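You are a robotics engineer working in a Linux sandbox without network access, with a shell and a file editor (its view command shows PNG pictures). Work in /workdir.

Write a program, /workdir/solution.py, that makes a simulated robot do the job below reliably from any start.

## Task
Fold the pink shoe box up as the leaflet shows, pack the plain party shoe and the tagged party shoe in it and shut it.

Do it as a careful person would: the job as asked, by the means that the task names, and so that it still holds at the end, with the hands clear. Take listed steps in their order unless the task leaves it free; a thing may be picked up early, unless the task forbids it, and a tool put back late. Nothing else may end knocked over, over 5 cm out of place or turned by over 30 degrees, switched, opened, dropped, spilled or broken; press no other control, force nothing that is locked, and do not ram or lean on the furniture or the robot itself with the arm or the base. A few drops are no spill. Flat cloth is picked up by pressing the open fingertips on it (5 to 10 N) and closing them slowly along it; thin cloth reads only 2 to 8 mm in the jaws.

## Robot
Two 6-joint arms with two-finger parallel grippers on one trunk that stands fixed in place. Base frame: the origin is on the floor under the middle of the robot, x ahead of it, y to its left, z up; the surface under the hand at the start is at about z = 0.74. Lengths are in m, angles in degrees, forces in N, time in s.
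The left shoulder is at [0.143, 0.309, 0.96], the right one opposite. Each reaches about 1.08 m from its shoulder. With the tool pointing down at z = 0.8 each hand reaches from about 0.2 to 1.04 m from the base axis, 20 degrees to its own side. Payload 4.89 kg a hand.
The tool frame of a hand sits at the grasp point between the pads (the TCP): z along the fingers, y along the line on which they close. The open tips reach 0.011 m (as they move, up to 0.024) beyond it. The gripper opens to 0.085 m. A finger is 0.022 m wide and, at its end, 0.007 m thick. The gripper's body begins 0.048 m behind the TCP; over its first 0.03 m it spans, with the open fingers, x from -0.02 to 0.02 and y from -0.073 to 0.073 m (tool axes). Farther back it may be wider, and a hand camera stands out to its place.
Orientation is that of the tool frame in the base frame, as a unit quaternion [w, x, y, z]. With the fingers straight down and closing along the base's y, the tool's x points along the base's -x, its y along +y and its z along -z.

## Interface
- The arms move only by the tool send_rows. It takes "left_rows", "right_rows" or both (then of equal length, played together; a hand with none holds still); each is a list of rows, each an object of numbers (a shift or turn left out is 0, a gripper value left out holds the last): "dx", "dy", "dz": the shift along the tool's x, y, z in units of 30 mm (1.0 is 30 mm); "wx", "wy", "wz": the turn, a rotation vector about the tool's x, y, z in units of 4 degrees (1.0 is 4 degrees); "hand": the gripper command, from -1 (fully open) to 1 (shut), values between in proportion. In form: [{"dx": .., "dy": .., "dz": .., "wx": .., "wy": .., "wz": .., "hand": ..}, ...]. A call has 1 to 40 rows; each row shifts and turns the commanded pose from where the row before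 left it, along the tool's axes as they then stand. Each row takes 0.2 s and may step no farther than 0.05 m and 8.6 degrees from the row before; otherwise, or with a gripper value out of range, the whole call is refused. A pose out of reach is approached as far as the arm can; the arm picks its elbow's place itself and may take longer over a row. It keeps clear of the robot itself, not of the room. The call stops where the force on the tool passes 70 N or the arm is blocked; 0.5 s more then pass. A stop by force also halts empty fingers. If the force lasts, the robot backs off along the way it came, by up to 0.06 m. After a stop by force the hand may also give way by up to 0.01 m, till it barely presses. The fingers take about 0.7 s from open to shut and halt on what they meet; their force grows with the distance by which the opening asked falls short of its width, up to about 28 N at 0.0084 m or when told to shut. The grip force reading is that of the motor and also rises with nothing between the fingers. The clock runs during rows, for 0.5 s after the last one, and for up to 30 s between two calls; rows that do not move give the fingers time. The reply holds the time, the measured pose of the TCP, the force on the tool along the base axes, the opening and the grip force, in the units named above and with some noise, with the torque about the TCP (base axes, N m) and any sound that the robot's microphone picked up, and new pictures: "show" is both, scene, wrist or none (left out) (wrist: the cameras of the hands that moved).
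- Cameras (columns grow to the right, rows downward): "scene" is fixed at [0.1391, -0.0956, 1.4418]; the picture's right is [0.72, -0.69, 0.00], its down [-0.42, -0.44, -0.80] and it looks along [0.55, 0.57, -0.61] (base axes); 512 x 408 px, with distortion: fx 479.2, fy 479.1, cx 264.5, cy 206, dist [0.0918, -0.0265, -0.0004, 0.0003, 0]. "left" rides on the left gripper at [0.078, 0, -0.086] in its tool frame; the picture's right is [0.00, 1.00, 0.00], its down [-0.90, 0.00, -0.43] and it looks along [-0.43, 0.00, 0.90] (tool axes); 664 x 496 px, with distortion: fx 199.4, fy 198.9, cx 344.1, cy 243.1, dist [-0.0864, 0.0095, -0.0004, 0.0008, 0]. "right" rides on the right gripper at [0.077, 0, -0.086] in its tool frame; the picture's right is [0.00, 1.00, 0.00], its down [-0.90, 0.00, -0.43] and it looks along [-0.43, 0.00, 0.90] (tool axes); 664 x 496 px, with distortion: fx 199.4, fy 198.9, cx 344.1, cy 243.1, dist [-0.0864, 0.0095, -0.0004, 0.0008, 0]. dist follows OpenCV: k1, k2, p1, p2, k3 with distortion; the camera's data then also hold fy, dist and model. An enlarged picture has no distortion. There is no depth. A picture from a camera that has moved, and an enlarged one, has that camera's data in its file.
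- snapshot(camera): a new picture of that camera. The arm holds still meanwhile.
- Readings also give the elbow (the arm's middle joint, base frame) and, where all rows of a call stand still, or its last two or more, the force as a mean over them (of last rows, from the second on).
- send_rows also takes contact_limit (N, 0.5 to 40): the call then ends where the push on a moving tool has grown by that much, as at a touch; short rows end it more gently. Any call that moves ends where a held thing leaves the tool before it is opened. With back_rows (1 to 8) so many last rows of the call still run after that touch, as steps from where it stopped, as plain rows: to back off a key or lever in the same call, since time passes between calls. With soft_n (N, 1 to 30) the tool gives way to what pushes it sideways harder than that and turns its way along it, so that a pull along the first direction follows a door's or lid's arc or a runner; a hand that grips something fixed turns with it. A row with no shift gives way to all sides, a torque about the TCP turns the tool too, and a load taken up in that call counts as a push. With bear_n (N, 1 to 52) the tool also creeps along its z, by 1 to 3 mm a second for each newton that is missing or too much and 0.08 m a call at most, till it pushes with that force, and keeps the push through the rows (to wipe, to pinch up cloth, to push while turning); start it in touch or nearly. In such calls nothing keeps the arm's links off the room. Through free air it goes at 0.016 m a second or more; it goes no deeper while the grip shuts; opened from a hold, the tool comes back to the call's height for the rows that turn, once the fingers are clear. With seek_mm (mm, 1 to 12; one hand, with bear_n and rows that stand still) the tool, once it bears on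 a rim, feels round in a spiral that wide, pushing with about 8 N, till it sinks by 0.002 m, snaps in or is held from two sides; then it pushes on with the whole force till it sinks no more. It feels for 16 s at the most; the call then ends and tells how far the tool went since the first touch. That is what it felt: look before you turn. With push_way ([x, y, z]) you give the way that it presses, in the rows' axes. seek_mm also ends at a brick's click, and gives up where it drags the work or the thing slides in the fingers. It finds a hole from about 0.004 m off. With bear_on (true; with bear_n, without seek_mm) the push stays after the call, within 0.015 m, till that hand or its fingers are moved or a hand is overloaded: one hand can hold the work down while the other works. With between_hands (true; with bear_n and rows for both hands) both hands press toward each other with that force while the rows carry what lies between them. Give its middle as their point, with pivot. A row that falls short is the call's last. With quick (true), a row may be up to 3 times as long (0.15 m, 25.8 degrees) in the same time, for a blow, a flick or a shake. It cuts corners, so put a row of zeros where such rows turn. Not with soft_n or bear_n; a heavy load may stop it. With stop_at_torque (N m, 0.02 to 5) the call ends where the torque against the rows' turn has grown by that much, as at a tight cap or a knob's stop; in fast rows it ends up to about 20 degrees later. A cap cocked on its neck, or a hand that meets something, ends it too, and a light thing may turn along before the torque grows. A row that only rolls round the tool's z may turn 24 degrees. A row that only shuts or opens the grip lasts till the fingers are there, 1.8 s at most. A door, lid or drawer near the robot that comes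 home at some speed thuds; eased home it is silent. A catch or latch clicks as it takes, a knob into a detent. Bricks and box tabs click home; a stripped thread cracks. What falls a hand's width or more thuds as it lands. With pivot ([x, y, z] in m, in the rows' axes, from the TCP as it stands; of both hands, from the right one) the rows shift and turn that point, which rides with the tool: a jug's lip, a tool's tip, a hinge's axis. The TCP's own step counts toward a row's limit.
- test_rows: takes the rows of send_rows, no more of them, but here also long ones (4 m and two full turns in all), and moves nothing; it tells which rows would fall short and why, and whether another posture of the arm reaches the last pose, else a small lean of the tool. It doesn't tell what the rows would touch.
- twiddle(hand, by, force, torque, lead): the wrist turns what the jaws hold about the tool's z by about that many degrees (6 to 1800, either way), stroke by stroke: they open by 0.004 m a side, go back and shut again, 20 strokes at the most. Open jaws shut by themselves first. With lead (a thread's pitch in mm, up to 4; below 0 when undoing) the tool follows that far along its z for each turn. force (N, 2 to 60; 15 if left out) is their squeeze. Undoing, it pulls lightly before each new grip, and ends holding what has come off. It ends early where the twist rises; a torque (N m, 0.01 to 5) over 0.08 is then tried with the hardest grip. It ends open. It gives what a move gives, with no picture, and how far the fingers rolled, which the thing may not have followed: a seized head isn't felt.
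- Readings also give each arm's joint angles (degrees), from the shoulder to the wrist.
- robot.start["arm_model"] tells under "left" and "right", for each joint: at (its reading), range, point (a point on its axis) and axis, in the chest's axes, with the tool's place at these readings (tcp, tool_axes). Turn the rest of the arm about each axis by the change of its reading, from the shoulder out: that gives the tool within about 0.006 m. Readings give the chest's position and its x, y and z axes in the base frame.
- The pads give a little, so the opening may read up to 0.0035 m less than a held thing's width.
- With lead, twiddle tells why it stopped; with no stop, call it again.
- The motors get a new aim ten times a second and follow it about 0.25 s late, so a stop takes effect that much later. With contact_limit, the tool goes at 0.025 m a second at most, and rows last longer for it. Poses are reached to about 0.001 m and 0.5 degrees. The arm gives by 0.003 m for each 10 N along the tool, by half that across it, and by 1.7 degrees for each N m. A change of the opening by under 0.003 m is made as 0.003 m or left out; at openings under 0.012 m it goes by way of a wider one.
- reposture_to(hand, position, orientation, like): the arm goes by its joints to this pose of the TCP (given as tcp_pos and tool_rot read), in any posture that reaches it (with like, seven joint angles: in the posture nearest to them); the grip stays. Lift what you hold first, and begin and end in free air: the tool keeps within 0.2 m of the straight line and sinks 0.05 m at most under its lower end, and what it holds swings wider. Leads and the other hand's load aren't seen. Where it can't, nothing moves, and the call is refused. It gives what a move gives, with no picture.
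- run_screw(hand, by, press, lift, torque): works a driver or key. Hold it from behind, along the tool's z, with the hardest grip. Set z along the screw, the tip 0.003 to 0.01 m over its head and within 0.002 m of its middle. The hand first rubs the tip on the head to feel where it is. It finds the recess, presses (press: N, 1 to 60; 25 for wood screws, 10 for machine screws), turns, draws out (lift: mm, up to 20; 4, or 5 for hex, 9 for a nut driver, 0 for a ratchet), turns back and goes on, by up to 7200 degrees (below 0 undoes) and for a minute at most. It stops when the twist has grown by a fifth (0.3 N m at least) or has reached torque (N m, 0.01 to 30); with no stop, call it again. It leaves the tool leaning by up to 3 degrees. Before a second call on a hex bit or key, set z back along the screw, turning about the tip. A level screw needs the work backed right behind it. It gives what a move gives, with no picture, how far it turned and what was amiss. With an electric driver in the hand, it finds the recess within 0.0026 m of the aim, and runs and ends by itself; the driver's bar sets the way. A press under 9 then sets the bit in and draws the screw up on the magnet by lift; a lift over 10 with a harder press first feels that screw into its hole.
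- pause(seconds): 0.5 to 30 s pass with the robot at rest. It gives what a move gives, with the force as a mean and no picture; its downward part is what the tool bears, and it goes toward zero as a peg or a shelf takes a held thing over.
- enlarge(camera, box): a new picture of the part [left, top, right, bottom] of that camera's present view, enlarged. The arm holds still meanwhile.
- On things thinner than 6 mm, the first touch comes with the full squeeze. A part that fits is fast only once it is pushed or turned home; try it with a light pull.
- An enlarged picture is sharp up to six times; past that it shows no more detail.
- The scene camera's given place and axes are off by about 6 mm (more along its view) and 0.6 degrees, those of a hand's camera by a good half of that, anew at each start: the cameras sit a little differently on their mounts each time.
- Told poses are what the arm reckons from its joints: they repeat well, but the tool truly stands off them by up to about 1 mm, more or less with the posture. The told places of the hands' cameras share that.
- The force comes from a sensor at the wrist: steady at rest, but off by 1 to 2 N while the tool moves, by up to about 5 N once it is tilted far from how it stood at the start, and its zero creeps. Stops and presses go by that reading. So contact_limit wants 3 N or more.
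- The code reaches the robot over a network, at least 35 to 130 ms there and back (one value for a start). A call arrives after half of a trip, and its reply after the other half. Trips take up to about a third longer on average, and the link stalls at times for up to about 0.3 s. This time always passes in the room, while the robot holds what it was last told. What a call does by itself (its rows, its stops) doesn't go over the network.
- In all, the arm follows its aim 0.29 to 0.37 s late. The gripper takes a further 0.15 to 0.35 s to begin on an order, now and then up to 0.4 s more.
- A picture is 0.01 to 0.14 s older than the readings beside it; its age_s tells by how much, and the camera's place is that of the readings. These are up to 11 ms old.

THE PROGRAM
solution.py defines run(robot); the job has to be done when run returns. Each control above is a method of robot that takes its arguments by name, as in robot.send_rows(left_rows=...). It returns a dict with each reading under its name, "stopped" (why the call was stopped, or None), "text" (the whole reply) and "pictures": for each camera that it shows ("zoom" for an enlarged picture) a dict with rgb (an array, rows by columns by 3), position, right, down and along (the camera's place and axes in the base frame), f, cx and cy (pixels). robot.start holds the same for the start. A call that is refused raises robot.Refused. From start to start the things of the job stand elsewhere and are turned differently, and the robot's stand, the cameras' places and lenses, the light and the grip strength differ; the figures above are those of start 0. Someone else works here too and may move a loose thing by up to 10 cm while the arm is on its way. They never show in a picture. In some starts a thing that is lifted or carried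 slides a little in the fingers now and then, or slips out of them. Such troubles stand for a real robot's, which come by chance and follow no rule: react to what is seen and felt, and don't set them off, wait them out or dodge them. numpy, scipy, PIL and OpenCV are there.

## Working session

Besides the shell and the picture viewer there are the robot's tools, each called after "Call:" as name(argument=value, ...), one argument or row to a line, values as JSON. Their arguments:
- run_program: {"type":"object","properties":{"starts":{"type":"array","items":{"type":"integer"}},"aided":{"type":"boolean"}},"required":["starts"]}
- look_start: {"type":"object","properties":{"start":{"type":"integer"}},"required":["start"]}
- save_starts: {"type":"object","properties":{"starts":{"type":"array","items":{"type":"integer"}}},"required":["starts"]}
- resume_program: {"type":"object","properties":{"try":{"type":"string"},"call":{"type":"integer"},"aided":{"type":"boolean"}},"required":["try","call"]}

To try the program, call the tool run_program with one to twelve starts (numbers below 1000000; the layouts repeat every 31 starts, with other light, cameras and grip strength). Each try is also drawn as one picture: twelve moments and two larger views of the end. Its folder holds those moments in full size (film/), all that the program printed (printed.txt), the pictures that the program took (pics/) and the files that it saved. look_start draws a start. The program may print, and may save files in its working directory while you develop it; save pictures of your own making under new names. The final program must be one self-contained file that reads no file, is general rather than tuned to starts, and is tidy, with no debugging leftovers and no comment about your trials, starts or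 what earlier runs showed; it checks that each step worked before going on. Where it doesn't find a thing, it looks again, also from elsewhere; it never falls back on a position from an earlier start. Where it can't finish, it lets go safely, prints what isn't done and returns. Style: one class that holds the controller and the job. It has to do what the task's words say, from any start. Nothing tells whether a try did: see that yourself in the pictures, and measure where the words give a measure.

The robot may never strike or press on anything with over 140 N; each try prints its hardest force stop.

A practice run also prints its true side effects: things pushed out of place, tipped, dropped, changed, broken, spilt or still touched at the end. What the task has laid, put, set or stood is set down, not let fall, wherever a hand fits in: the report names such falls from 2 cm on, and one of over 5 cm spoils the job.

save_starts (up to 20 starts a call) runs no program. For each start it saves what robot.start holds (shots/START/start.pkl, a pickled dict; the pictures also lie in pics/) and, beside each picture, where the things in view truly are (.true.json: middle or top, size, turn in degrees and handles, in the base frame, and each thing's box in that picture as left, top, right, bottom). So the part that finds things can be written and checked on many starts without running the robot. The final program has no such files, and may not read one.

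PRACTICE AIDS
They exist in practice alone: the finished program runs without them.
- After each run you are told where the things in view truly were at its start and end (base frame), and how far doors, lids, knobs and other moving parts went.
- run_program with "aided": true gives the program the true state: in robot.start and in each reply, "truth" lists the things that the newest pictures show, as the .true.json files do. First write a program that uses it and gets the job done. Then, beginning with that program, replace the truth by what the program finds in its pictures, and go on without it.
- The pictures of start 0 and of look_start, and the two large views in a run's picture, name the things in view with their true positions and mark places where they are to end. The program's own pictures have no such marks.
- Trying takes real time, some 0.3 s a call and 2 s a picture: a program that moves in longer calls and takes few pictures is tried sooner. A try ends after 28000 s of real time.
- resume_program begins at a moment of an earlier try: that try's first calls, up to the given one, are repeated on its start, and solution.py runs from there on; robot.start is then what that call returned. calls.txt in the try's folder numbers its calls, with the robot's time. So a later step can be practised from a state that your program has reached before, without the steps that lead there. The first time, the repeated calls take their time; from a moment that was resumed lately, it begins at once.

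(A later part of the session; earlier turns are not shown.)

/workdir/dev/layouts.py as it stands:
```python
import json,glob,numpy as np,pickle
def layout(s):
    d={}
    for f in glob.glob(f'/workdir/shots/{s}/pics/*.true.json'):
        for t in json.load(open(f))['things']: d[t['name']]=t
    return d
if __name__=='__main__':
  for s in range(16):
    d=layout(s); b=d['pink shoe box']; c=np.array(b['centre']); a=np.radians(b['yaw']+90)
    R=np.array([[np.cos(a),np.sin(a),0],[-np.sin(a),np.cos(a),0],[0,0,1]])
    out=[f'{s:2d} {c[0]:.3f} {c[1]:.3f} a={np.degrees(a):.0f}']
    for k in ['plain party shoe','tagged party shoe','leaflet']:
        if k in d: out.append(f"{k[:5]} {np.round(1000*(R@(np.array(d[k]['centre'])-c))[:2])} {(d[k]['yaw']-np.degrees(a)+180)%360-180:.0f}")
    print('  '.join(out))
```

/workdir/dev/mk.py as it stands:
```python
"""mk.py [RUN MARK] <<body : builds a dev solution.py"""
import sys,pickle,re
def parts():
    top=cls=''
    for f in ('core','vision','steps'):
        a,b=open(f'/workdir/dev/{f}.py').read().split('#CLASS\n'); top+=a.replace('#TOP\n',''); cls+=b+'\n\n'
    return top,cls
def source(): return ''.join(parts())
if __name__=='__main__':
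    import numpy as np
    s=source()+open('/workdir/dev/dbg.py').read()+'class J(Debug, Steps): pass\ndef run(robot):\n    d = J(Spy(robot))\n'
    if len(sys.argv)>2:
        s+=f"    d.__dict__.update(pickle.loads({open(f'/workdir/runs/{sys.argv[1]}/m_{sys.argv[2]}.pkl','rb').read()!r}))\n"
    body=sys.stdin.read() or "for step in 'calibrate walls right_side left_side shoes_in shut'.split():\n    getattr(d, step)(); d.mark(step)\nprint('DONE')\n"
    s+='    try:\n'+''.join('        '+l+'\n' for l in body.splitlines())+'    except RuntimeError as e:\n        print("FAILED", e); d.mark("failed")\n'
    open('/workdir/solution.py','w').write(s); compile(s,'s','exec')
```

Call:
run_program(
  starts=[16,17,18,19,20],
)

```text
start 16: the program ran to its end; ended at 736 s after 327 calls; force stops 0; side effects: none; picture: runs/085_start16/film.png
truly, at the start (base frame, m): pink shoe box middle [0.632, -0.021, 0.741], turned -127.0 degrees; plain party shoe middle [1.024, -0.012, 0.76], turned -69.0 degrees; pink shoe box inside top [0.635, -0.023, 0.743], turned -127.0 degrees; tagged party shoe middle [0.628, -0.32, 0.76], turned -25.0 degrees; pink shoe box front wall middle [0.552, 0.039, 0.741], turned to 0.0 degrees (shut 90.0, open 0.0); pink shoe box right back ear middle [0.631, -0.189, 0.741], turned to 0.0 degrees (shut 90.0, open 0.0); pink shoe box left front ear middle [0.633, 0.148, 0.741], turned to -0.0 degrees (shut 90.0, open 0.0); pink shoe box right inner wall middle [0.508, -0.189, 0.741], turned to 0.0 degrees (shut 90.0, open 0.0); pink shoe box right lid wing middle [0.722, -0.237, 0.741], turned to 0.0 degrees (shut 90.0, open 0.0); pink shoe box right wall top middle [0.528, -0.161, 0.741], turned to 0.0 degrees (shut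 90.0, open 0.0); pink shoe box right outer wall middle [0.549, -0.133, 0.741], turned to 0.0 degrees (shut 90.0, open 0.0); pink shoe box left outer wall middle [0.716, 0.092, 0.741], turned to 0.0 degrees (shut 90.0, open 0.0); pink shoe box left wall top middle [0.736, 0.12, 0.741], turned to 0.0 degrees (shut 90.0, open 0.0); pink shoe box right front ear middle [0.472, -0.071, 0.741], turned to -0.0 degrees (shut 90.0, open 0.0); pink shoe box left inner wall middle [0.757, 0.148, 0.741], turned to 0.0 degrees (shut 90.0, open 0.0); pink shoe box back wall middle [0.713, -0.08, 0.741], turned to -0.0 degrees (shut 90.0, open 0.0)
truly, at the end (base frame, m): pink shoe box right wall top middle [0.573, -0.147, 0.805], turned to 85.7 degrees (shut 90.0, open 0.0); pink shoe box left wall top middle [0.655, 0.046, 0.805], turned to 86.9 degrees (shut 90.0, open 0.0); pink shoe box right lid wing middle [0.575, -0.14, 0.779], turned to 88.5 degrees (shut 90.0, open 0.0); pink shoe box left lid wing middle [0.651, 0.04, 0.779], turned to 87.9 degrees (shut 90.0, open 0.0); pink shoe box right outer wall middle [0.572, -0.151, 0.773], turned to 89.6 degrees (shut 90.0, open 0.0); pink shoe box right inner wall middle [0.575, -0.144, 0.774], turned to 94.2 degrees (shut 90.0, open 0.0); pink shoe box left front ear middle [0.62, 0.061, 0.772], turned to 89.6 degrees (shut 90.0, open 0.0); pink shoe box left outer wall middle [0.656, 0.049, 0.773], turned to 89.6 degrees (shut 90.0, open 0.0); pink shoe box left inner wall middle [0.654, 0.043, 0.774], turned to 93.5 degrees (shut 90.0, open 0.0); pink shoe box lid middle [0.614, -0.051, 0.803], turned to 90.1 degrees (shut 90.0, open 0.0); pink shoe box tuck flap middle [0.553, -0.025, 0.773], turned to 89.5 degrees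 (shut 90.0, open 0.0); pink shoe box front wall middle [0.55, -0.024, 0.773], turned to 89.2 degrees (shut 90.0, open 0.0); pink shoe box back wall middle [0.677, -0.077, 0.773], turned to 91.2 degrees (shut 90.0, open 0.0); steel shank middle [0.557, -0.524, 0.779], turned 135.0 degrees; leather sole middle [0.473, -0.552, 0.782], turned 135.0 degrees; sole rest middle [0.491, -0.534, 0.77], turned 135.0 degrees
truly, parts that move: pink shoe box front wall turns from 90 (shut) to 0 (open) degrees: 0 at the start, 0 to 152.3 on the way, 89.2 at the end; pink shoe box right back ear turns from 90 (shut) to 0 (open) degrees: 0 at the start, -66.1 to 160.1 on the way, 89.6 at the end; pink shoe box left front ear turns from 90 (shut) to 0 (open) degrees: -0 at the start, -49.5 to 159.6 on the way, 89.6 at the end; pink shoe box right inner wall turns from 90 (shut) to 0 (open) degrees: 0 at the start, 0 to 128.3 on the way, 94.2 at the end; pink shoe box right lid wing turns from 90 (shut) to 0 (open) degrees: 0 at the start, 0 to 94.5 on the way, 88.5 at the end; pink shoe box right wall top turns from 90 (shut) to 0 (open) degrees: 0 at the start, 0 to 90 on the way, 85.7 at the end; pink shoe box right outer wall turns from 90 (shut) to 0 (open) degrees: 0 at the start, -0.1 to 90.5 on the way, 89.6 at the end; pink shoe box left outer wall turns from 90 (shut) to 0 (open) degrees: 0 at the start, 0 to 90.6 on the way, 89.6 at the end
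The box is folded, packed and shut.

start 17: the program ran to its end; ended at 658 s after 296 calls; force stops 0; side effects: none; picture: runs/085_start17/film.png
truly, at the start (base frame, m): pink shoe box middle [0.71, 0.009, 0.741], turned -141.0 degrees; plain party shoe middle [1.001, -0.032, 0.76], turned -38.0 degrees; pink shoe box inside top [0.712, 0.006, 0.743], turned -141.0 degrees; tagged party shoe middle [0.686, -0.334, 0.76], turned -64.0 degrees; pink shoe box right inner wall middle [0.547, -0.122, 0.741], turned to 0.0 degrees (shut 90.0, open 0.0); pink shoe box right back ear middle [0.666, -0.153, 0.741], turned to 0.0 degrees (shut 90.0, open 0.0); pink shoe box right wall top middle [0.574, -0.101, 0.741], turned to 0.0 degrees (shut 90.0, open 0.0); pink shoe box front wall middle [0.647, 0.087, 0.741], turned to 0.0 degrees (shut 90.0, open 0.0); pink shoe box right outer wall middle [0.601, -0.079, 0.741], turned to 0.0 degrees (shut 90.0, open 0.0); pink shoe box right lid wing middle [0.743, -0.223, 0.741], turned to 0.0 degrees (shut 90.0, open 0.0); pink shoe box left front ear middle [0.753, 0.172, 0.741], turned to -0.0 degrees (shut 90.0, open 0.0); pink shoe box right front ear middle [0.542, 0.001, 0.741], turned to -0.0 degrees (shut 90.0, open 0.0); steel shank middle [0.557, -0.524, 0.779], turned 135.0 degrees; pink shoe box left outer wall middle [0.819, 0.097, 0.741], turned to 0.0 degrees (shut 90.0, open 0.0); pink shoe box left wall top middle [0.846, 0.119, 0.741], turned to 0.0 degrees (shut 90.0, open 0.0); leather sole middle [0.474, -0.552, 0.782], turned 135.0 degrees
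truly, at the end (base frame, m): pink shoe box middle [0.661, -0.009, 0.741], turned -136.0 degrees; plain party shoe middle [0.684, -0.034, 0.763], turned -133.0 degrees; pink shoe box inside top [0.664, -0.012, 0.743], turned -136.0 degrees; tagged party shoe middle [0.655, 0.032, 0.794], turned 46.0 degrees; pink shoe box right lid wing middle [0.615, -0.137, 0.873], turned to 0.5 degrees (shut 90.0, open 0.0); pink shoe box tuck flap middle [0.704, -0.054, 0.965], turned to -24.0 degrees (shut 90.0, open 0.0); pink shoe box left lid wing middle [0.79, 0.03, 0.873], turned to -0.9 degrees (shut 90.0, open 0.0); pink shoe box right wall top middle [0.585, -0.082, 0.805], turned to 87.2 degrees (shut 90.0, open 0.0); pink shoe box lid middle [0.703, -0.054, 0.872], turned to 6.0 degrees (shut 90.0, open 0.0); pink shoe box left wall top middle [0.737, 0.063, 0.805], turned to 89.6 degrees (shut 90.0, open 0.0); pink shoe box right outer wall middle [0.582, -0.084, 0.773], turned to 89.6 degrees (shut 90.0, open 0.0); pink shoe box right inner wall middle [0.587, -0.079, 0.774], turned to 92.2 degrees (shut 90.0, open 0.0); pink shoe box left outer wall middle [0.739, 0.066, 0.773], turned to 89.6 degrees (shut 90.0, open 0.0); pink shoe box left inner wall middle [0.734, 0.061, 0.774], turned to 89.7 degrees (shut 90.0, open 0.0); pink shoe box front wall middle [0.613, 0.041, 0.773], turned to 89.4 degrees (shut 90.0, open 0.0); pink shoe box back wall middle [0.708, -0.059, 0.773], turned to 90.4 degrees (shut 90.0, open 0.0)
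truly, parts that move: pink shoe box right inner wall turns from 90 (shut) to 0 (open) degrees: 0 at the start, 0 to 123.5 on the way, 92.2 at the end; pink shoe box right back ear turns from 90 (shut) to 0 (open) degrees: 0 at the start, -60.3 to 153.5 on the way, 89.6 at the end; pink shoe box right wall top turns from 90 (shut) to 0 (open) degrees: 0 at the start, 0 to 89.6 on the way, 87.2 at the end; pink shoe box front wall turns from 90 (shut) to 0 (open) degrees: 0 at the start, 0 to 152.8 on the way, 89.4 at the end; pink shoe box right outer wall turns from 90 (shut) to 0 (open) degrees: 0 at the start, -0.1 to 90.5 on the way, 89.6 at the end; pink shoe box right lid wing turns from 90 (shut) to 0 (open) degrees: 0 at the start, 0 to 2.4 on the way, 0.5 at the end; pink shoe box left front ear turns from 90 (shut) to 0 (open) degrees: -0 at the start, -51.3 to 161.4 on the way, 89.6 at the end; pink shoe box right front ear turns from 90 (shut) to 0 (open) degrees: -0 at the start, -51.3 to 157.9 on the way, 89.6 at the end
Stopped: a shoe is not in the box. Not done: packing the shoes, shutting the lid.

start 18: the program ran to its end; ended at 772 s after 341 calls; force stops 0; side effects: none; picture: runs/085_start18/film.png
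truly, at the start (base frame, m): pink shoe box middle [0.704, -0.004, 0.741], turned -126.0 degrees; plain party shoe middle [1.043, 0.02, 0.76], turned -62.0 degrees; pink shoe box inside top [0.708, -0.006, 0.743], turned -126.0 degrees; tagged party shoe middle [0.706, -0.328, 0.76], turned -57.0 degrees; pink shoe box left front ear middle [0.704, 0.165, 0.741], turned to -0.0 degrees (shut 90.0, open 0.0); pink shoe box right back ear middle [0.704, -0.172, 0.741], turned to 0.0 degrees (shut 90.0, open 0.0); pink shoe box right lid wing middle [0.796, -0.22, 0.741], turned to 0.0 degrees (shut 90.0, open 0.0); steel shank middle [0.592, -0.489, 0.779], turned 135.0 degrees; pink shoe box right inner wall middle [0.581, -0.173, 0.741], turned to 0.0 degrees (shut 90.0, open 0.0); pink shoe box front wall middle [0.623, 0.056, 0.741], turned to 0.0 degrees (shut 90.0, open 0.0); pink shoe box right wall top middle [0.601, -0.145, 0.741], turned to 0.0 degrees (shut 90.0, open 0.0); pink shoe box right outer wall middle [0.622, -0.117, 0.741], turned to 0.0 degrees (shut 90.0, open 0.0); pink shoe box left outer wall middle [0.787, 0.109, 0.741], turned to 0.0 degrees (shut 90.0, open 0.0); pink shoe box left wall top middle [0.808, 0.138, 0.741], turned to 0.0 degrees (shut 90.0, open 0.0); pink shoe box left inner wall middle [0.828, 0.165, 0.741], turned to 0.0 degrees (shut 90.0, open 0.0); leather sole middle [0.509, -0.516, 0.782], turned 135.0 degrees
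truly, at the end (base frame, m): pink shoe box middle [0.642, -0.022, 0.741], turned -113.0 degrees; pink shoe box right wall top middle [0.601, -0.119, 0.805], turned to 86.6 degrees (shut 90.0, open 0.0); pink shoe box left wall top middle [0.683, 0.075, 0.805], turned to 85.4 degrees (shut 90.0, open 0.0); pink shoe box right lid wing middle [0.603, -0.111, 0.779], turned to 88.8 degrees (shut 90.0, open 0.0); pink shoe box left lid wing middle [0.679, 0.068, 0.779], turned to 87.9 degrees (shut 90.0, open 0.0); pink shoe box right outer wall middle [0.599, -0.122, 0.773], turned to 89.6 degrees (shut 90.0, open 0.0); pink shoe box right inner wall middle [0.602, -0.115, 0.774], turned to 92.9 degrees (shut 90.0, open 0.0); pink shoe box left outer wall middle [0.684, 0.078, 0.773], turned to 89.6 degrees (shut 90.0, open 0.0); pink shoe box left inner wall middle [0.682, 0.072, 0.774], turned to 95.0 degrees (shut 90.0, open 0.0); pink shoe box lid middle [0.642, -0.022, 0.802], turned to 90.6 degrees (shut 90.0, open 0.0); pink shoe box front wall middle [0.578, 0.005, 0.773], turned to 89.2 degrees (shut 90.0, open 0.0); pink shoe box tuck flap middle [0.581, 0.004, 0.772], turned to 89.0 degrees (shut 90.0, open 0.0); pink shoe box back wall middle [0.705, -0.049, 0.773], turned to 91.2 degrees (shut 90.0, open 0.0); steel shank middle [0.592, -0.489, 0.779], turned 135.0 degrees; leather sole middle [0.509, -0.516, 0.782], turned 135.0 degrees; sole rest middle [0.527, -0.499, 0.77], turned 135.0 degrees
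truly, parts that move: pink shoe box left front ear turns from 90 (shut) to 0 (open) degrees: -0 at the start, -43.5 to 158 on the way, 89.6 at the end; pink shoe box right back ear turns from 90 (shut) to 0 (open) degrees: 0 at the start, -62.1 to 160.3 on the way, 89.6 at the end; pink shoe box right lid wing turns from 90 (shut) to 0 (open) degrees: 0 at the start, 0 to 95.3 on the way, 88.8 at the end; pink shoe box right inner wall turns from 90 (shut) to 0 (open) degrees: 0 at the start, 0 to 126.2 on the way, 92.9 at the end; pink shoe box front wall turns from 90 (shut) to 0 (open) degrees: 0 at the start, 0 to 150.7 on the way, 89.2 at the end; pink shoe box right wall top turns from 90 (shut) to 0 (open) degrees: 0 at the start, -0.1 to 90.4 on the way, 86.6 at the end; pink shoe box right outer wall turns from 90 (shut) to 0 (open) degrees: 0 at the start, 0 to 91 on the way, 89.6 at the end; pink shoe box left outer wall turns from 90 (shut) to 0 (open) degrees: 0 at the start, 0 to 90.5 on the way, 89.6 at the end
The box is folded, packed and shut.

start 19: the program ran to its end; ended at 99 s after 58 calls; force stops 0; side effects: none; picture: runs/085_start19/film.png
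truly, at the start (base frame, m): pink shoe box middle [0.659, -0.015, 0.741], turned -136.0 degrees; plain party shoe middle [0.993, 0.033, 0.76], turned -48.0 degrees; pink shoe box inside top [0.662, -0.018, 0.743], turned -136.0 degrees; tagged party shoe middle [0.654, -0.319, 0.76], turned -45.0 degrees; pink shoe box right lid wing middle [0.712, -0.244, 0.741], turned to 0.0 degrees (shut 90.0, open 0.0); pink shoe box right back ear middle [0.63, -0.181, 0.741], turned to 0.0 degrees (shut 90.0, open 0.0); steel shank middle [0.557, -0.524, 0.779], turned 135.0 degrees; pink shoe box front wall middle [0.59, 0.057, 0.741], turned to 0.0 degrees (shut 90.0, open 0.0); pink shoe box left front ear middle [0.689, 0.151, 0.741], turned to -0.0 degrees (shut 90.0, open 0.0); pink shoe box right inner wall middle [0.509, -0.16, 0.741], turned to 0.0 degrees (shut 90.0, open 0.0); pink shoe box lid middle [0.798, -0.159, 0.741], turned to -0.0 degrees (shut 90.0, open 0.0); pink shoe box right wall top middle [0.533, -0.136, 0.741], turned to 0.0 degrees (shut 90.0, open 0.0); leather sole middle [0.473, -0.552, 0.782], turned 135.0 degrees; pink shoe box tuck flap middle [0.864, -0.227, 0.741], turned to -0.0 degrees (shut 90.0, open 0.0); sole rest middle [0.491, -0.534, 0.77], turned 135.0 degrees; pink shoe box right outer wall middle [0.559, -0.112, 0.741], turned to 0.0 degrees (shut 90.0, open 0.0)
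truly, at the end (base frame, m): pink shoe box middle [0.659, -0.015, 0.741], turned -136.0 degrees; plain party shoe middle [0.993, 0.033, 0.76], turned -48.0 degrees; pink shoe box inside top [0.662, -0.018, 0.743], turned -136.0 degrees; tagged party shoe middle [0.654, -0.319, 0.76], turned -45.0 degrees; pink shoe box right wall top middle [0.533, -0.136, 0.741], turned to 0.0 degrees (shut 90.0, open 0.0); pink shoe box right outer wall middle [0.559, -0.112, 0.741], turned to 0.0 degrees (shut 90.0, open 0.0); pink shoe box left wall top middle [0.785, 0.106, 0.741], turned to 0.0 degrees (shut 90.0, open 0.0); pink shoe box right inner wall middle [0.509, -0.16, 0.741], turned to 0.0 degrees (shut 90.0, open 0.0); pink shoe box left outer wall middle [0.76, 0.082, 0.741], turned to 0.0 degrees (shut 90.0, open 0.0); pink shoe box left inner wall middle [0.81, 0.13, 0.741], turned to 0.0 degrees (shut 90.0, open 0.0); pink shoe box left front ear middle [0.689, 0.151, 0.741], turned to -0.0 degrees (shut 90.0, open 0.0); pink shoe box right back ear middle [0.63, -0.181, 0.741], turned to 0.0 degrees (shut 90.0, open 0.0); pink shoe box right front ear middle [0.493, -0.038, 0.741], turned to -0.0 degrees (shut 90.0, open 0.0); pink shoe box left back ear middle [0.826, 0.008, 0.741], turned to 0.0 degrees (shut 90.0, open 0.0); pink shoe box front wall middle [0.59, 0.057, 0.741], turned to 0.0 degrees (shut 90.0, open 0.0); pink shoe box back wall middle [0.729, -0.087, 0.741], turned to -0.0 degrees (shut 90.0, open 0.0)
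truly, parts that move: pink shoe box right lid wing turns from 90 (shut) to 0 (open) degrees: 0 at the start, 0 to 0 on the way, 0 at the end; pink shoe box right back ear turns from 90 (shut) to 0 (open) degrees: 0 at the start, 0 to 0 on the way, 0 at the end; pink shoe box front wall turns from 90 (shut) to 0 (open) degrees: 0 at the start, 0 to 0 on the way, 0 at the end; pink shoe box left front ear turns from 90 (shut) to 0 (open) degrees: -0 at the start, -0 to -0 on the way, -0 at the end; pink shoe box right inner wall turns from 90 (shut) to 0 (open) degrees: 0 at the start, 0 to 0 on the way, 0 at the end; pink shoe box lid turns from 90 (shut) to 0 (open) degrees: -0 at the start, -0 to -0 on the way, -0 at the end; pink shoe box right wall top turns from 90 (shut) to 0 (open) degrees: 0 at the start, 0 to 0 on the way, 0 at the end; pink shoe box tuck flap turns from 90 (shut) to 0 (open) degrees: -0 at the start, -0 to -0 on the way, -0 at the end
Stopped: the flat blank cannot be made out. Not done: finding the blank, the front and back walls, the right wall, the left wall, packing the shoes, shutting the lid.

start 20: the program ran to its end; ended at 82 s after 48 calls; force stops 0; side effects: none; picture: runs/085_start20/film.png
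truly, at the start (base frame, m): pink shoe box middle [0.372, 0.426, 0.741], turned -67.0 degrees; plain party shoe middle [0.619, 0.697, 0.76], turned 2.0 degrees; pink shoe box inside top [0.375, 0.427, 0.743], turned -67.0 degrees; tagged party shoe middle [0.578, 0.189, 0.76], turned 2.0 degrees; steel shank middle [0.665, -0.027, 0.779], turned 180.0 degrees; leather sole middle [0.625, -0.105, 0.782], turned 180.0 degrees; sole rest middle [0.625, -0.08, 0.77], turned -180.0 degrees; pink shoe box right inner wall middle [0.454, 0.233, 0.741], turned to 0.0 degrees (shut 90.0, open 0.0); unsoled court shoe middle [0.625, -0.229, 0.83], turned -180.0 degrees; pink shoe box left inner wall middle [0.29, 0.618, 0.741], turned to 0.0 degrees (shut 90.0, open 0.0); pink shoe box right wall top middle [0.44, 0.265, 0.741], turned to 0.0 degrees (shut 90.0, open 0.0); pink shoe box left wall top middle [0.303, 0.587, 0.741], turned to 0.0 degrees (shut 90.0, open 0.0); pink shoe box left back ear middle [0.41, 0.59, 0.741], turned to 0.0 degrees (shut 90.0, open 0.0); pink shoe box right outer wall middle [0.427, 0.297, 0.741], turned to 0.0 degrees (shut 90.0, open 0.0); pink shoe box left outer wall middle [0.317, 0.555, 0.741], turned to 0.0 degrees (shut 90.0, open 0.0); pink shoe box right back ear middle [0.516, 0.34, 0.741], turned to 0.0 degrees (shut 90.0, open 0.0)
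truly, at the end (base frame, m): pink shoe box middle [0.372, 0.426, 0.741], turned -67.0 degrees; plain party shoe middle [0.619, 0.697, 0.76], turned 2.0 degrees; pink shoe box inside top [0.375, 0.427, 0.743], turned -67.0 degrees; tagged party shoe middle [0.578, 0.189, 0.76], turned 2.0 degrees; pink shoe box right wall top middle [0.44, 0.265, 0.741], turned to 0.0 degrees (shut 90.0, open 0.0); pink shoe box right outer wall middle [0.427, 0.297, 0.741], turned to 0.0 degrees (shut 90.0, open 0.0); pink shoe box right inner wall middle [0.454, 0.233, 0.741], turned to 0.0 degrees (shut 90.0, open 0.0); pink shoe box left back ear middle [0.41, 0.59, 0.741], turned to 0.0 degrees (shut 90.0, open 0.0); pink shoe box right back ear middle [0.516, 0.34, 0.741], turned to 0.0 degrees (shut 90.0, open 0.0); pink shoe box left inner wall middle [0.29, 0.618, 0.741], turned to 0.0 degrees (shut 90.0, open 0.0); pink shoe box left wall top middle [0.303, 0.587, 0.741], turned to 0.0 degrees (shut 90.0, open 0.0); pink shoe box right front ear middle [0.334, 0.262, 0.741], turned to -0.0 degrees (shut 90.0, open 0.0); pink shoe box left outer wall middle [0.317, 0.555, 0.741], turned to 0.0 degrees (shut 90.0, open 0.0); pink shoe box left lid wing middle [0.51, 0.616, 0.741], turned to 0.0 degrees (shut 90.0, open 0.0); pink shoe box back wall middle [0.464, 0.465, 0.741], turned to -0.0 degrees (shut 90.0, open 0.0); pink shoe box right lid wing middle [0.604, 0.394, 0.741], turned to 0.0 degrees (shut 90.0, open 0.0)
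truly, parts that move: pink shoe box right inner wall turns from 90 (shut) to 0 (open) degrees: 0 at the start, 0 to 0 on the way, 0 at the end; pink shoe box left inner wall turns from 90 (shut) to 0 (open) degrees: 0 at the start, 0 to 0 on the way, 0 at the end; pink shoe box right wall top turns from 90 (shut) to 0 (open) degrees: 0 at the start, 0 to 0 on the way, 0 at the end; pink shoe box left wall top turns from 90 (shut) to 0 (open) degrees: 0 at the start, 0 to 0 on the way, 0 at the end; pink shoe box left back ear turns from 90 (shut) to 0 (open) degrees: 0 at the start, 0 to 0 on the way, 0 at the end; pink shoe box right outer wall turns from 90 (shut) to 0 (open) degrees: 0 at the start, 0 to 0 on the way, 0 at the end; pink shoe box left outer wall turns from 90 (shut) to 0 (open) degrees: 0 at the start, 0 to 0 on the way, 0 at the end; pink shoe box right back ear turns from 90 (shut) to 0 (open) degrees: 0 at the start, 0 to 0 on the way, 0 at the end
Stopped: the front wall does not stand. Not done: the front and back walls, the right wall, the left wall, packing the shoes, shutting the lid.
```

View /workdir/runs/085_start17/film.png

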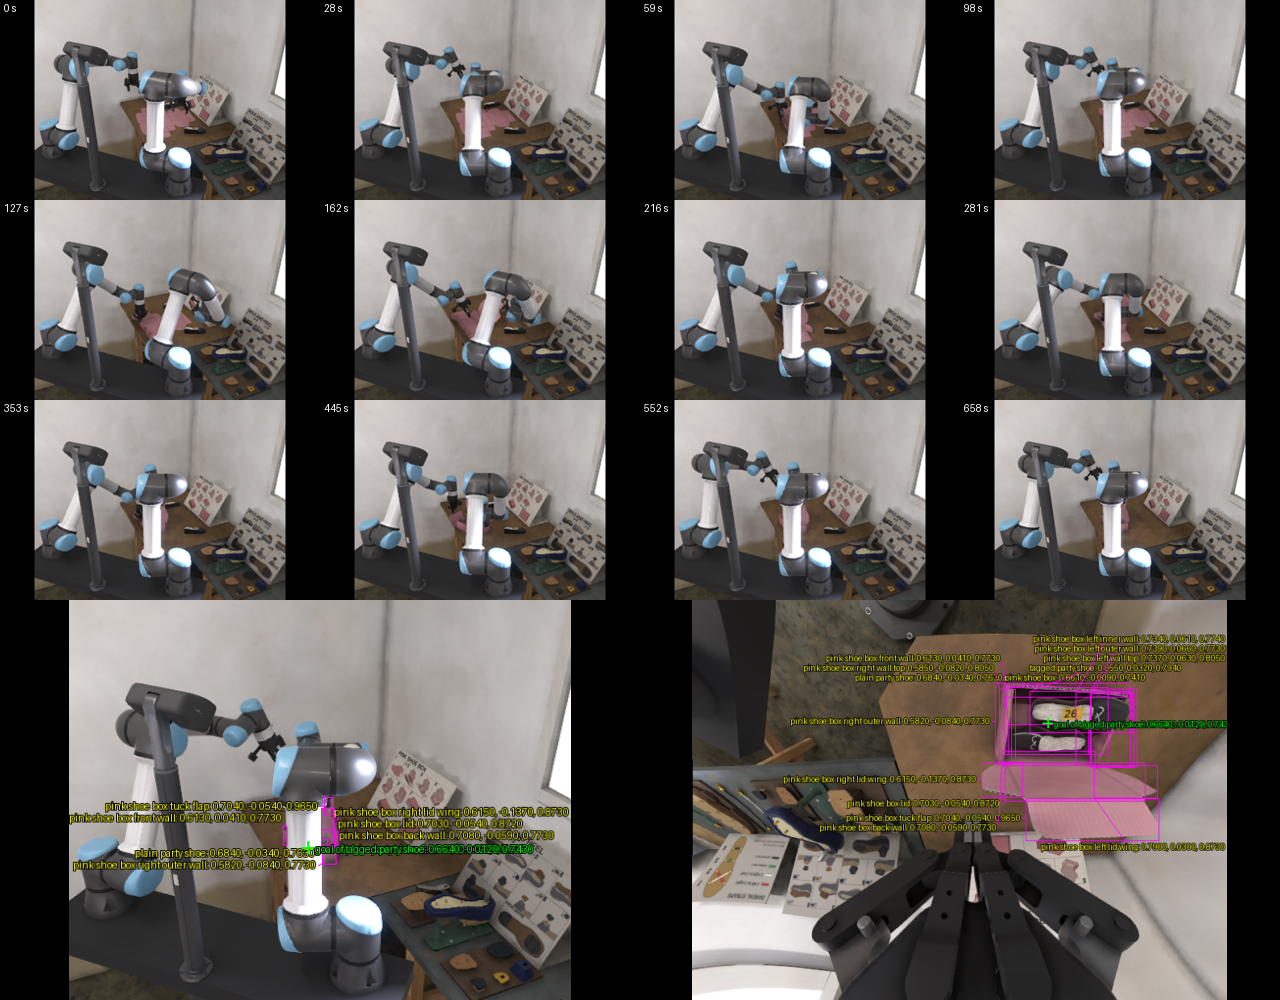

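```bash
cd /workdir/runs; ls 085_start19/pics | head -50 | tr '\n' ' '; echo; ls 085_start17/pics | tail -50 | tr '\n' ' '; cat ../dev/data.py ../dev/show.py
```

```text
000_left.json 000_left.png 000_right.json 000_right.png 000_scene.json 000_scene.png 002_left.json 002_left.png 003_right.json 003_right.png 006_left.json 006_left.png 008_left.json 008_left.png 011_left.json 011_left.png 015_right.json 015_right.png 017_right.json 017_right.png 020_right.json 020_right.png 022_left.json 022_left.png 023_right.json 023_right.png 026_left.json 026_left.png 027_right.json 027_right.png 029_left.json 029_left.png 032_left.json 032_left.png 034_left.json 034_left.png 038_right.json 038_right.png 041_right.json 041_right.png 043_right.json 043_right.png 046_left.json 046_left.png 047_right.json 047_right.png 049_left.json 049_left.png 050_right.json 050_right.png 
248_right.json 248_right.png 250_left.json 250_left.png 252_left.json 252_left.png 258_right.json 258_right.png 265_left.json 265_left.png 266_right.json 266_right.png 268_left.json 268_left.png 269_right.json 269_right.png 276_left.json 276_left.png 277_right.json 277_right.png 279_right.json 279_right.png 281_right.json 281_right.png 287_left.json 287_left.png 294_left.json 294_left.png 295_right.json 295_right.png 302_left.json 302_left.png 303_right.json 303_right.png 310_left.json 310_left.png 311_right.json 311_right.png 319_left.json 319_left.png 320_right.json 320_right.png 327_left.json 327_left.png 328_right.json 328_right.png 337_left.json 337_left.png 338_right.json 338_right.png import sys,pickle,glob; sys.path.insert(0,'/workdir/dev')
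import numpy as np, cv2
from mk import source
from layouts import layout
NS={}; exec(source(),NS); globals().update({k:v for k,v in NS.items() if not k.startswith('__')})
np.set_printoptions(precision=1, suppress=True, linewidth=220)
def start(s): return pickle.load(open(f'/workdir/shots/{s}/start.pkl','rb'))
def grid(ims,cols,W=498):
    ims=[cv2.resize(i,(W,int(W*i.shape[0]/i.shape[1])),interpolation=cv2.INTER_AREA) for i in ims]; H=max(i.shape[0] for i in ims)
    ims=[np.pad(i,((0,H-i.shape[0]),(0,0),(0,0))) for i in ims]; ims+=[ims[0]*0]*(-len(ims)%cols)
    cv2.imwrite('/workdir/pics/w.png',np.vstack([np.hstack(ims[i:i+cols]) for i in range(0,len(ims),cols)]))
class Off(Steps):
    def __init__(s): s.greys={h:[] for h in HANDS}
    def move(s,*a,**k): pass
    def park(s,*a): pass
    def note(s,views,scans,state,counts): s.got=state; s.counts=counts
    def note_shoe(s,views,score,place): s.got=place; s.score=score
def load(path):
    if not path.startswith('/'): path='/workdir/runs/'+path
    o=pickle.load(open(path,'rb')); v=Off(); v.state=o['prior']; v.loose=o['loose']; v.busy=o['busy']; v.table=o['table']; v.shoes=o['shoes']; v.packed=o.get('packed'); v.greys=o.get('greys',v.greys); views=[]
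    for h,w,p in o['views']:
        v.now={h+'_gripper_width':w/1000}; views.append(v.view(h,dict(p,rgb=cv2.imdecode(p['rgb'],1))))
    return v,views,o
def draw(v,state,view,k=2,crop=True,dots=True,reach=3):
    im=cv2.resize(np.ascontiguousarray(view['rgb'][:,:,::-1]),None,fx=k,fy=k,interpolation=cv2.INTER_CUBIC)
    P,N,_=v.shape(state); px=v.faces(state,view,P,N)
    if dots:
        for p in px: cv2.circle(im,tuple(np.int32(((p+.5)*k-.5)*4)),3,(255,255,0),-1,shift=2)
        for p in v.match(state,view,reach)[1]: cv2.circle(im,tuple(np.int32(((p+.5)*k-.5)*4)),5,(0,255,0),-1,shift=2)
    if crop:
        lo=np.clip(px.min(0)-15,0,None); hi=np.minimum(px.max(0)+15,(664,400)); lo,hi=np.int32(lo*k),np.int32(hi*k); im=im[lo[1]:hi[1],lo[0]:hi[0]]
    return im
def abbr(n): return ''.join(w[0] for w in n.split()).upper()
def pic(v,run,name,width=0):
    import json
    c=json.load(open(f'/workdir/runs/{run}/pics/{name}.json')); h=name.split('_')[1]
    v.now={h+'_gripper_width':width/1000}
    return v.view(h,{**{k:c[k] for k in ('position','right','down','along','f','fy','cx','cy','dist')},'rgb':cv2.imread(f'/workdir/runs/{run}/pics/{name}.png')[:,:,::-1]})
def shoe_im(v,w,pl,k=4,r=70):
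    im=cv2.resize(np.ascontiguousarray(w['rgb'][:,:,::-1]),None,fx=k,fy=k,interpolation=cv2.INTER_CUBIC)
    im=np.uint8(255*(im/255)**.6)
    for c,P in zip(((0,255,0),(0,0,255),(255,255,0)),SHOE.values()):
        for q in v.shoe_pixels(w,pl[None],P)[0]: cv2.circle(im,tuple(np.int32((q+.5)*k)),2,c,-1)
    c=np.int32(v.see(v.state,w,pl[:3]+20*Z)*k); r*=k
    return np.pad(im,((r,r),(r,r),(0,0)))[c[1]:c[1]+2*r,c[0]:c[0]+2*r]
"show.py PKL... : raw and overlay"
from data import *
ims=[]; mode=[a for a in sys.argv[1:] if a in('raw','truth','got','prior')] or ['raw','got']
for f in [a for a in sys.argv[1:] if a.endswith('pkl')]:
    v,views,o=load(f)
    for m in mode:
        st={'raw':o.get('state',v.state),'got':o.get('state',v.state),'prior':v.state,'truth':{**o.get('state',v.state),**o['truth']}}[m]
        ims+=[draw(v,st,w,3,dots=m!='raw') for w in views[:2]]
grid(ims,2,700)
```

```bash
cd /workdir; python3 dev/mk.py </dev/null; sed -n 236,300p runs/085_start17/calls.txt | awk '{printf "%s:%s:%s ", $1,$2,substr($4,1,4)}'
```

```text
236:552.2:snap 237:552.3:snap 238:554.7:send 239:554.8:snap 240:557.7:send 241:557.8:snap 242:559.1:send 243:561.5:send 244:563.9:send 245:564.8:send 246:572.6:send 247:572.6:snap 248:573.8:send 249:577.2:send 250:579.0:send 251:581.1:send 252:584.5:send 253:584.5:snap 254:584.6:snap 255:588.6:send 256:590.4:send 257:591.6:send 258:593.4:send 259:594.8:send 260:597.8:send 261:597.9:snap 262:598.0:snap 263:601.7:send 264:603.6:send 265:606.1:send 266:607.3:send 267:609.3:send 268:612.1:send 269:612.2:snap 270:612.3:snap 271:616.5:send 272:618.3:send 273:619.5:send 274:620.7:send 275:622.2:send 276:625.4:send 277:625.4:snap 278:625.5:snap 279:629.7:send 280:631.6:send 281:634.0:send 282:635.2:send 283:636.7:send 284:639.9:send 285:640.0:snap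 286:640.1:snap 287:644.8:send 288:646.7:send 289:648.2:send 290:649.6:send 291:650.8:send 292:652.3:send 293:656.3:send 294:656.4:snap 295:656.4:snap 296:658.1:send 
```

Call:
run_program(
  starts=[17,19,20],
  aided=true,
)

```text
start 17: the program ran to its end; ended at 716 s after 312 calls; force stops 0; side effects: none; picture: runs/086_start17/film.png
truly, at the start (base frame, m): pink shoe box middle [0.71, 0.009, 0.741], turned -141.0 degrees; plain party shoe middle [1.001, -0.032, 0.76], turned -38.0 degrees; pink shoe box inside top [0.712, 0.006, 0.743], turned -141.0 degrees; tagged party shoe middle [0.686, -0.334, 0.76], turned -64.0 degrees; pink shoe box right inner wall middle [0.547, -0.122, 0.741], turned to 0.0 degrees (shut 90.0, open 0.0); pink shoe box right back ear middle [0.666, -0.153, 0.741], turned to 0.0 degrees (shut 90.0, open 0.0); pink shoe box right wall top middle [0.574, -0.101, 0.741], turned to 0.0 degrees (shut 90.0, open 0.0); pink shoe box front wall middle [0.647, 0.087, 0.741], turned to 0.0 degrees (shut 90.0, open 0.0); pink shoe box right outer wall middle [0.601, -0.079, 0.741], turned to 0.0 degrees (shut 90.0, open 0.0); pink shoe box right lid wing middle [0.743, -0.223, 0.741], turned to 0.0 degrees (shut 90.0, open 0.0); pink shoe box left front ear middle [0.753, 0.172, 0.741], turned to -0.0 degrees (shut 90.0, open 0.0); pink shoe box right front ear middle [0.542, 0.001, 0.741], turned to -0.0 degrees (shut 90.0, open 0.0); steel shank middle [0.557, -0.524, 0.779], turned 135.0 degrees; pink shoe box left outer wall middle [0.819, 0.097, 0.741], turned to 0.0 degrees (shut 90.0, open 0.0); pink shoe box left wall top middle [0.846, 0.119, 0.741], turned to 0.0 degrees (shut 90.0, open 0.0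); leather sole middle [0.474, -0.552, 0.782], turned 135.0 degrees
truly, at the end (base frame, m): pink shoe box right wall top middle [0.586, -0.124, 0.805], turned to 86.1 degrees (shut 90.0, open 0.0); pink shoe box left wall top middle [0.669, 0.07, 0.805], turned to 86.8 degrees (shut 90.0, open 0.0); pink shoe box right lid wing middle [0.588, -0.116, 0.779], turned to 88.6 degrees (shut 90.0, open 0.0); pink shoe box left lid wing middle [0.665, 0.063, 0.779], turned to 87.9 degrees (shut 90.0, open 0.0); pink shoe box right outer wall middle [0.584, -0.127, 0.773], turned to 89.6 degrees (shut 90.0, open 0.0); pink shoe box right inner wall middle [0.587, -0.12, 0.774], turned to 93.6 degrees (shut 90.0, open 0.0); pink shoe box left outer wall middle [0.67, 0.073, 0.773], turned to 89.6 degrees (shut 90.0, open 0.0); pink shoe box left inner wall middle [0.668, 0.067, 0.774], turned to 93.6 degrees (shut 90.0, open 0.0); pink shoe box lid middle [0.627, -0.027, 0.803], turned to 90.3 degrees (shut 90.0, open 0.0); pink shoe box tuck flap middle [0.566, -0.001, 0.773], turned to 89.3 degrees (shut 90.0, open 0.0); pink shoe box front wall middle [0.563, 0.001, 0.773], turned to 89.1 degrees (shut 90.0, open 0.0); pink shoe box back wall middle [0.69, -0.054, 0.773], turned to 91.2 degrees (shut 90.0, open 0.0); steel shank middle [0.557, -0.524, 0.779], turned 135.0 degrees; leather sole middle [0.474, -0.552, 0.782], turned 135.0 degrees
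truly, parts that move: pink shoe box right inner wall turns from 90 (shut) to 0 (open) degrees: 0 at the start, -0.2 to 125.1 on the way, 93.6 at the end; pink shoe box right back ear turns from 90 (shut) to 0 (open) degrees: 0 at the start, -62.1 to 151.5 on the way, 89.6 at the end; pink shoe box right wall top turns from 90 (shut) to 0 (open) degrees: 0 at the start, -0.2 to 89.8 on the way, 86.1 at the end; pink shoe box front wall turns from 90 (shut) to 0 (open) degrees: 0 at the start, 0 to 151.9 on the way, 89.1 at the end; pink shoe box right outer wall turns from 90 (shut) to 0 (open) degrees: 0 at the start, -0.1 to 90.5 on the way, 89.6 at the end; pink shoe box right lid wing turns from 90 (shut) to 0 (open) degrees: 0 at the start, -0.1 to 95.3 on the way, 88.6 at the end; pink shoe box left front ear turns from 90 (shut) to 0 (open) degrees: -0 at the start, -48 to 161.1 on the way, 89.6 at the end; pink shoe box right front ear turns from 90 (shut) to 0 (open) degrees: -0 at the start, -48 to 156.9 on the way, 89.6 at the end
DONE

start 19: the program ran to its end; ended at 97 s after 57 calls; force stops 0; side effects: none; picture: runs/086_start19/film.png
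truly, at the start (base frame, m): pink shoe box middle [0.659, -0.015, 0.741], turned -136.0 degrees; plain party shoe middle [0.993, 0.033, 0.76], turned -48.0 degrees; pink shoe box inside top [0.662, -0.018, 0.743], turned -136.0 degrees; tagged party shoe middle [0.654, -0.319, 0.76], turned -45.0 degrees; pink shoe box right lid wing middle [0.712, -0.244, 0.741], turned to 0.0 degrees (shut 90.0, open 0.0); pink shoe box right back ear middle [0.63, -0.181, 0.741], turned to 0.0 degrees (shut 90.0, open 0.0); steel shank middle [0.557, -0.524, 0.779], turned 135.0 degrees; pink shoe box front wall middle [0.59, 0.057, 0.741], turned to 0.0 degrees (shut 90.0, open 0.0); pink shoe box left front ear middle [0.689, 0.151, 0.741], turned to -0.0 degrees (shut 90.0, open 0.0); pink shoe box right inner wall middle [0.509, -0.16, 0.741], turned to 0.0 degrees (shut 90.0, open 0.0); pink shoe box lid middle [0.798, -0.159, 0.741], turned to -0.0 degrees (shut 90.0, open 0.0); pink shoe box right wall top middle [0.533, -0.136, 0.741], turned to 0.0 degrees (shut 90.0, open 0.0); leather sole middle [0.473, -0.552, 0.782], turned 135.0 degrees; pink shoe box tuck flap middle [0.864, -0.227, 0.741], turned to -0.0 degrees (shut 90.0, open 0.0); sole rest middle [0.491, -0.534, 0.77], turned 135.0 degrees; pink shoe box right outer wall middle [0.559, -0.112, 0.741], turned to 0.0 degrees (shut 90.0, open 0.0)
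truly, at the end (base frame, m): pink shoe box middle [0.659, -0.015, 0.741], turned -136.0 degrees; plain party shoe middle [0.993, 0.033, 0.76], turned -48.0 degrees; pink shoe box inside top [0.662, -0.018, 0.743], turned -136.0 degrees; tagged party shoe middle [0.654, -0.319, 0.76], turned -45.0 degrees; pink shoe box right wall top middle [0.533, -0.136, 0.741], turned to 0.0 degrees (shut 90.0, open 0.0); pink shoe box right outer wall middle [0.559, -0.112, 0.741], turned to 0.0 degrees (shut 90.0, open 0.0); pink shoe box right inner wall middle [0.509, -0.16, 0.741], turned to 0.0 degrees (shut 90.0, open 0.0); pink shoe box left wall top middle [0.785, 0.106, 0.741], turned to 0.0 degrees (shut 90.0, open 0.0); pink shoe box left inner wall middle [0.81, 0.13, 0.741], turned to 0.0 degrees (shut 90.0, open 0.0); pink shoe box left outer wall middle [0.76, 0.082, 0.741], turned to 0.0 degrees (shut 90.0, open 0.0); pink shoe box left front ear middle [0.689, 0.151, 0.741], turned to -0.0 degrees (shut 90.0, open 0.0); pink shoe box right back ear middle [0.63, -0.181, 0.741], turned to 0.0 degrees (shut 90.0, open 0.0); pink shoe box right front ear middle [0.493, -0.038, 0.741], turned to -0.0 degrees (shut 90.0, open 0.0); pink shoe box left back ear middle [0.826, 0.008, 0.741], turned to 0.0 degrees (shut 90.0, open 0.0); pink shoe box front wall middle [0.59, 0.057, 0.741], turned to 0.0 degrees (shut 90.0, open 0.0); pink shoe box back wall middle [0.729, -0.087, 0.741], turned to -0.0 degrees (shut 90.0, open 0.0)
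truly, parts that move: pink shoe box right lid wing turns from 90 (shut) to 0 (open) degrees: 0 at the start, 0 to 0 on the way, 0 at the end; pink shoe box right back ear turns from 90 (shut) to 0 (open) degrees: 0 at the start, 0 to 0 on the way, 0 at the end; pink shoe box front wall turns from 90 (shut) to 0 (open) degrees: 0 at the start, 0 to 0 on the way, 0 at the end; pink shoe box left front ear turns from 90 (shut) to 0 (open) degrees: -0 at the start, -0 to -0 on the way, -0 at the end; pink shoe box right inner wall turns from 90 (shut) to 0 (open) degrees: 0 at the start, 0 to 0 on the way, 0 at the end; pink shoe box lid turns from 90 (shut) to 0 (open) degrees: -0 at the start, -0 to -0 on the way, -0 at the end; pink shoe box right wall top turns from 90 (shut) to 0 (open) degrees: 0 at the start, 0 to 0 on the way, 0 at the end; pink shoe box tuck flap turns from 90 (shut) to 0 (open) degrees: -0 at the start, -0 to -0 on the way, -0 at the end
FAILED the flat blank cannot be made out

start 20: the program ran to its end; ended at 80 s after 47 calls; force stops 0; side effects: none; picture: runs/086_start20/film.png
truly, at the start (base frame, m): pink shoe box middle [0.372, 0.426, 0.741], turned -67.0 degrees; plain party shoe middle [0.619, 0.697, 0.76], turned 2.0 degrees; pink shoe box inside top [0.375, 0.427, 0.743], turned -67.0 degrees; tagged party shoe middle [0.578, 0.189, 0.76], turned 2.0 degrees; steel shank middle [0.665, -0.027, 0.779], turned 180.0 degrees; leather sole middle [0.625, -0.105, 0.782], turned 180.0 degrees; sole rest middle [0.625, -0.08, 0.77], turned -180.0 degrees; pink shoe box right inner wall middle [0.454, 0.233, 0.741], turned to 0.0 degrees (shut 90.0, open 0.0); unsoled court shoe middle [0.625, -0.229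, 0.83], turned -180.0 degrees; pink shoe box left inner wall middle [0.29, 0.618, 0.741], turned to 0.0 degrees (shut 90.0, open 0.0); pink shoe box right wall top middle [0.44, 0.265, 0.741], turned to 0.0 degrees (shut 90.0, open 0.0); pink shoe box left wall top middle [0.303, 0.587, 0.741], turned to 0.0 degrees (shut 90.0, open 0.0); pink shoe box left back ear middle [0.41, 0.59, 0.741], turned to 0.0 degrees (shut 90.0, open 0.0); pink shoe box right outer wall middle [0.427, 0.297, 0.741], turned to 0.0 degrees (shut 90.0, open 0.0); pink shoe box left outer wall middle [0.317, 0.555, 0.741], turned to 0.0 degrees (shut 90.0, open 0.0); pink shoe box right back ear middle [0.516, 0.34, 0.741], turned to 0.0 degrees (shut 90.0, open 0.0)
truly, at the end (base frame, m): pink shoe box middle [0.372, 0.426, 0.741], turned -67.0 degrees; plain party shoe middle [0.619, 0.697, 0.76], turned 2.0 degrees; pink shoe box inside top [0.375, 0.427, 0.743], turned -67.0 degrees; tagged party shoe middle [0.578, 0.189, 0.76], turned 2.0 degrees; pink shoe box right wall top middle [0.44, 0.265, 0.741], turned to 0.0 degrees (shut 90.0, open 0.0); pink shoe box right outer wall middle [0.427, 0.297, 0.741], turned to 0.0 degrees (shut 90.0, open 0.0); pink shoe box right inner wall middle [0.454, 0.233, 0.741], turned to 0.0 degrees (shut 90.0, open 0.0); pink shoe box left back ear middle [0.41, 0.59, 0.741], turned to 0.0 degrees (shut 90.0, open 0.0); pink shoe box left inner wall middle [0.29, 0.618, 0.741], turned to 0.0 degrees (shut 90.0, open 0.0); pink shoe box right back ear middle [0.516, 0.34, 0.741], turned to 0.0 degrees (shut 90.0, open 0.0); pink shoe box left wall top middle [0.303, 0.587, 0.741], turned to 0.0 degrees (shut 90.0, open 0.0); pink shoe box right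 front ear middle [0.334, 0.262, 0.741], turned to -0.0 degrees (shut 90.0, open 0.0); pink shoe box left outer wall middle [0.317, 0.555, 0.741], turned to 0.0 degrees (shut 90.0, open 0.0); pink shoe box left lid wing middle [0.51, 0.616, 0.741], turned to 0.0 degrees (shut 90.0, open 0.0); pink shoe box back wall middle [0.464, 0.465, 0.741], turned to -0.0 degrees (shut 90.0, open 0.0); pink shoe box right lid wing middle [0.604, 0.394, 0.741], turned to 0.0 degrees (shut 90.0, open 0.0)
truly, parts that move: pink shoe box right inner wall turns from 90 (shut) to 0 (open) degrees: 0 at the start, 0 to 0 on the way, 0 at the end; pink shoe box left inner wall turns from 90 (shut) to 0 (open) degrees: 0 at the start, 0 to 0 on the way, 0 at the end; pink shoe box right wall top turns from 90 (shut) to 0 (open) degrees: 0 at the start, 0 to 0 on the way, 0 at the end; pink shoe box left wall top turns from 90 (shut) to 0 (open) degrees: 0 at the start, 0 to 0 on the way, 0 at the end; pink shoe box left back ear turns from 90 (shut) to 0 (open) degrees: 0 at the start, 0 to 0 on the way, 0 at the end; pink shoe box right outer wall turns from 90 (shut) to 0 (open) degrees: 0 at the start, 0 to 0 on the way, 0 at the end; pink shoe box left outer wall turns from 90 (shut) to 0 (open) degrees: 0 at the start, 0 to 0 on the way, 0 at the end; pink shoe box right back ear turns from 90 (shut) to 0 (open) degrees: 0 at the start, 0 to 0 on the way, 0 at the end
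[18] HALTED |l [-66 66 150] F[ 1 -0 0] w0.0 |r [ 39 -95 146] F[0 0 1] w0.0 ## left hand out of reach, approached as far as the arm can: row 9 (row 9: the arm would meet the robot's body; short by 0.00
[27] RETRY the front wall does not stand
[28] HALTED |l [-65 67 150] F[ 1 -1 0] w0.0 |r [ 39 -94 146] F[ 0 -0 1] w0.0 ## left hand out of reach, approached as far as the arm can: row 9 (row 9: the arm would meet the robot's body; short by 0.
[37] RETRY the front wall does not stand
[38] HALTED |l [-67 65 150] F[ 1 -0 0] w0.0 |r [ 38 -94 146] F[0 0 0] w0.0 ## left hand out of reach, approached as far as the arm can: row 9 (row 9: the arm would meet the robot's body; short by 0.00
[47] RETRY the front wall does not stand
FAILED the front wall does not stand
```

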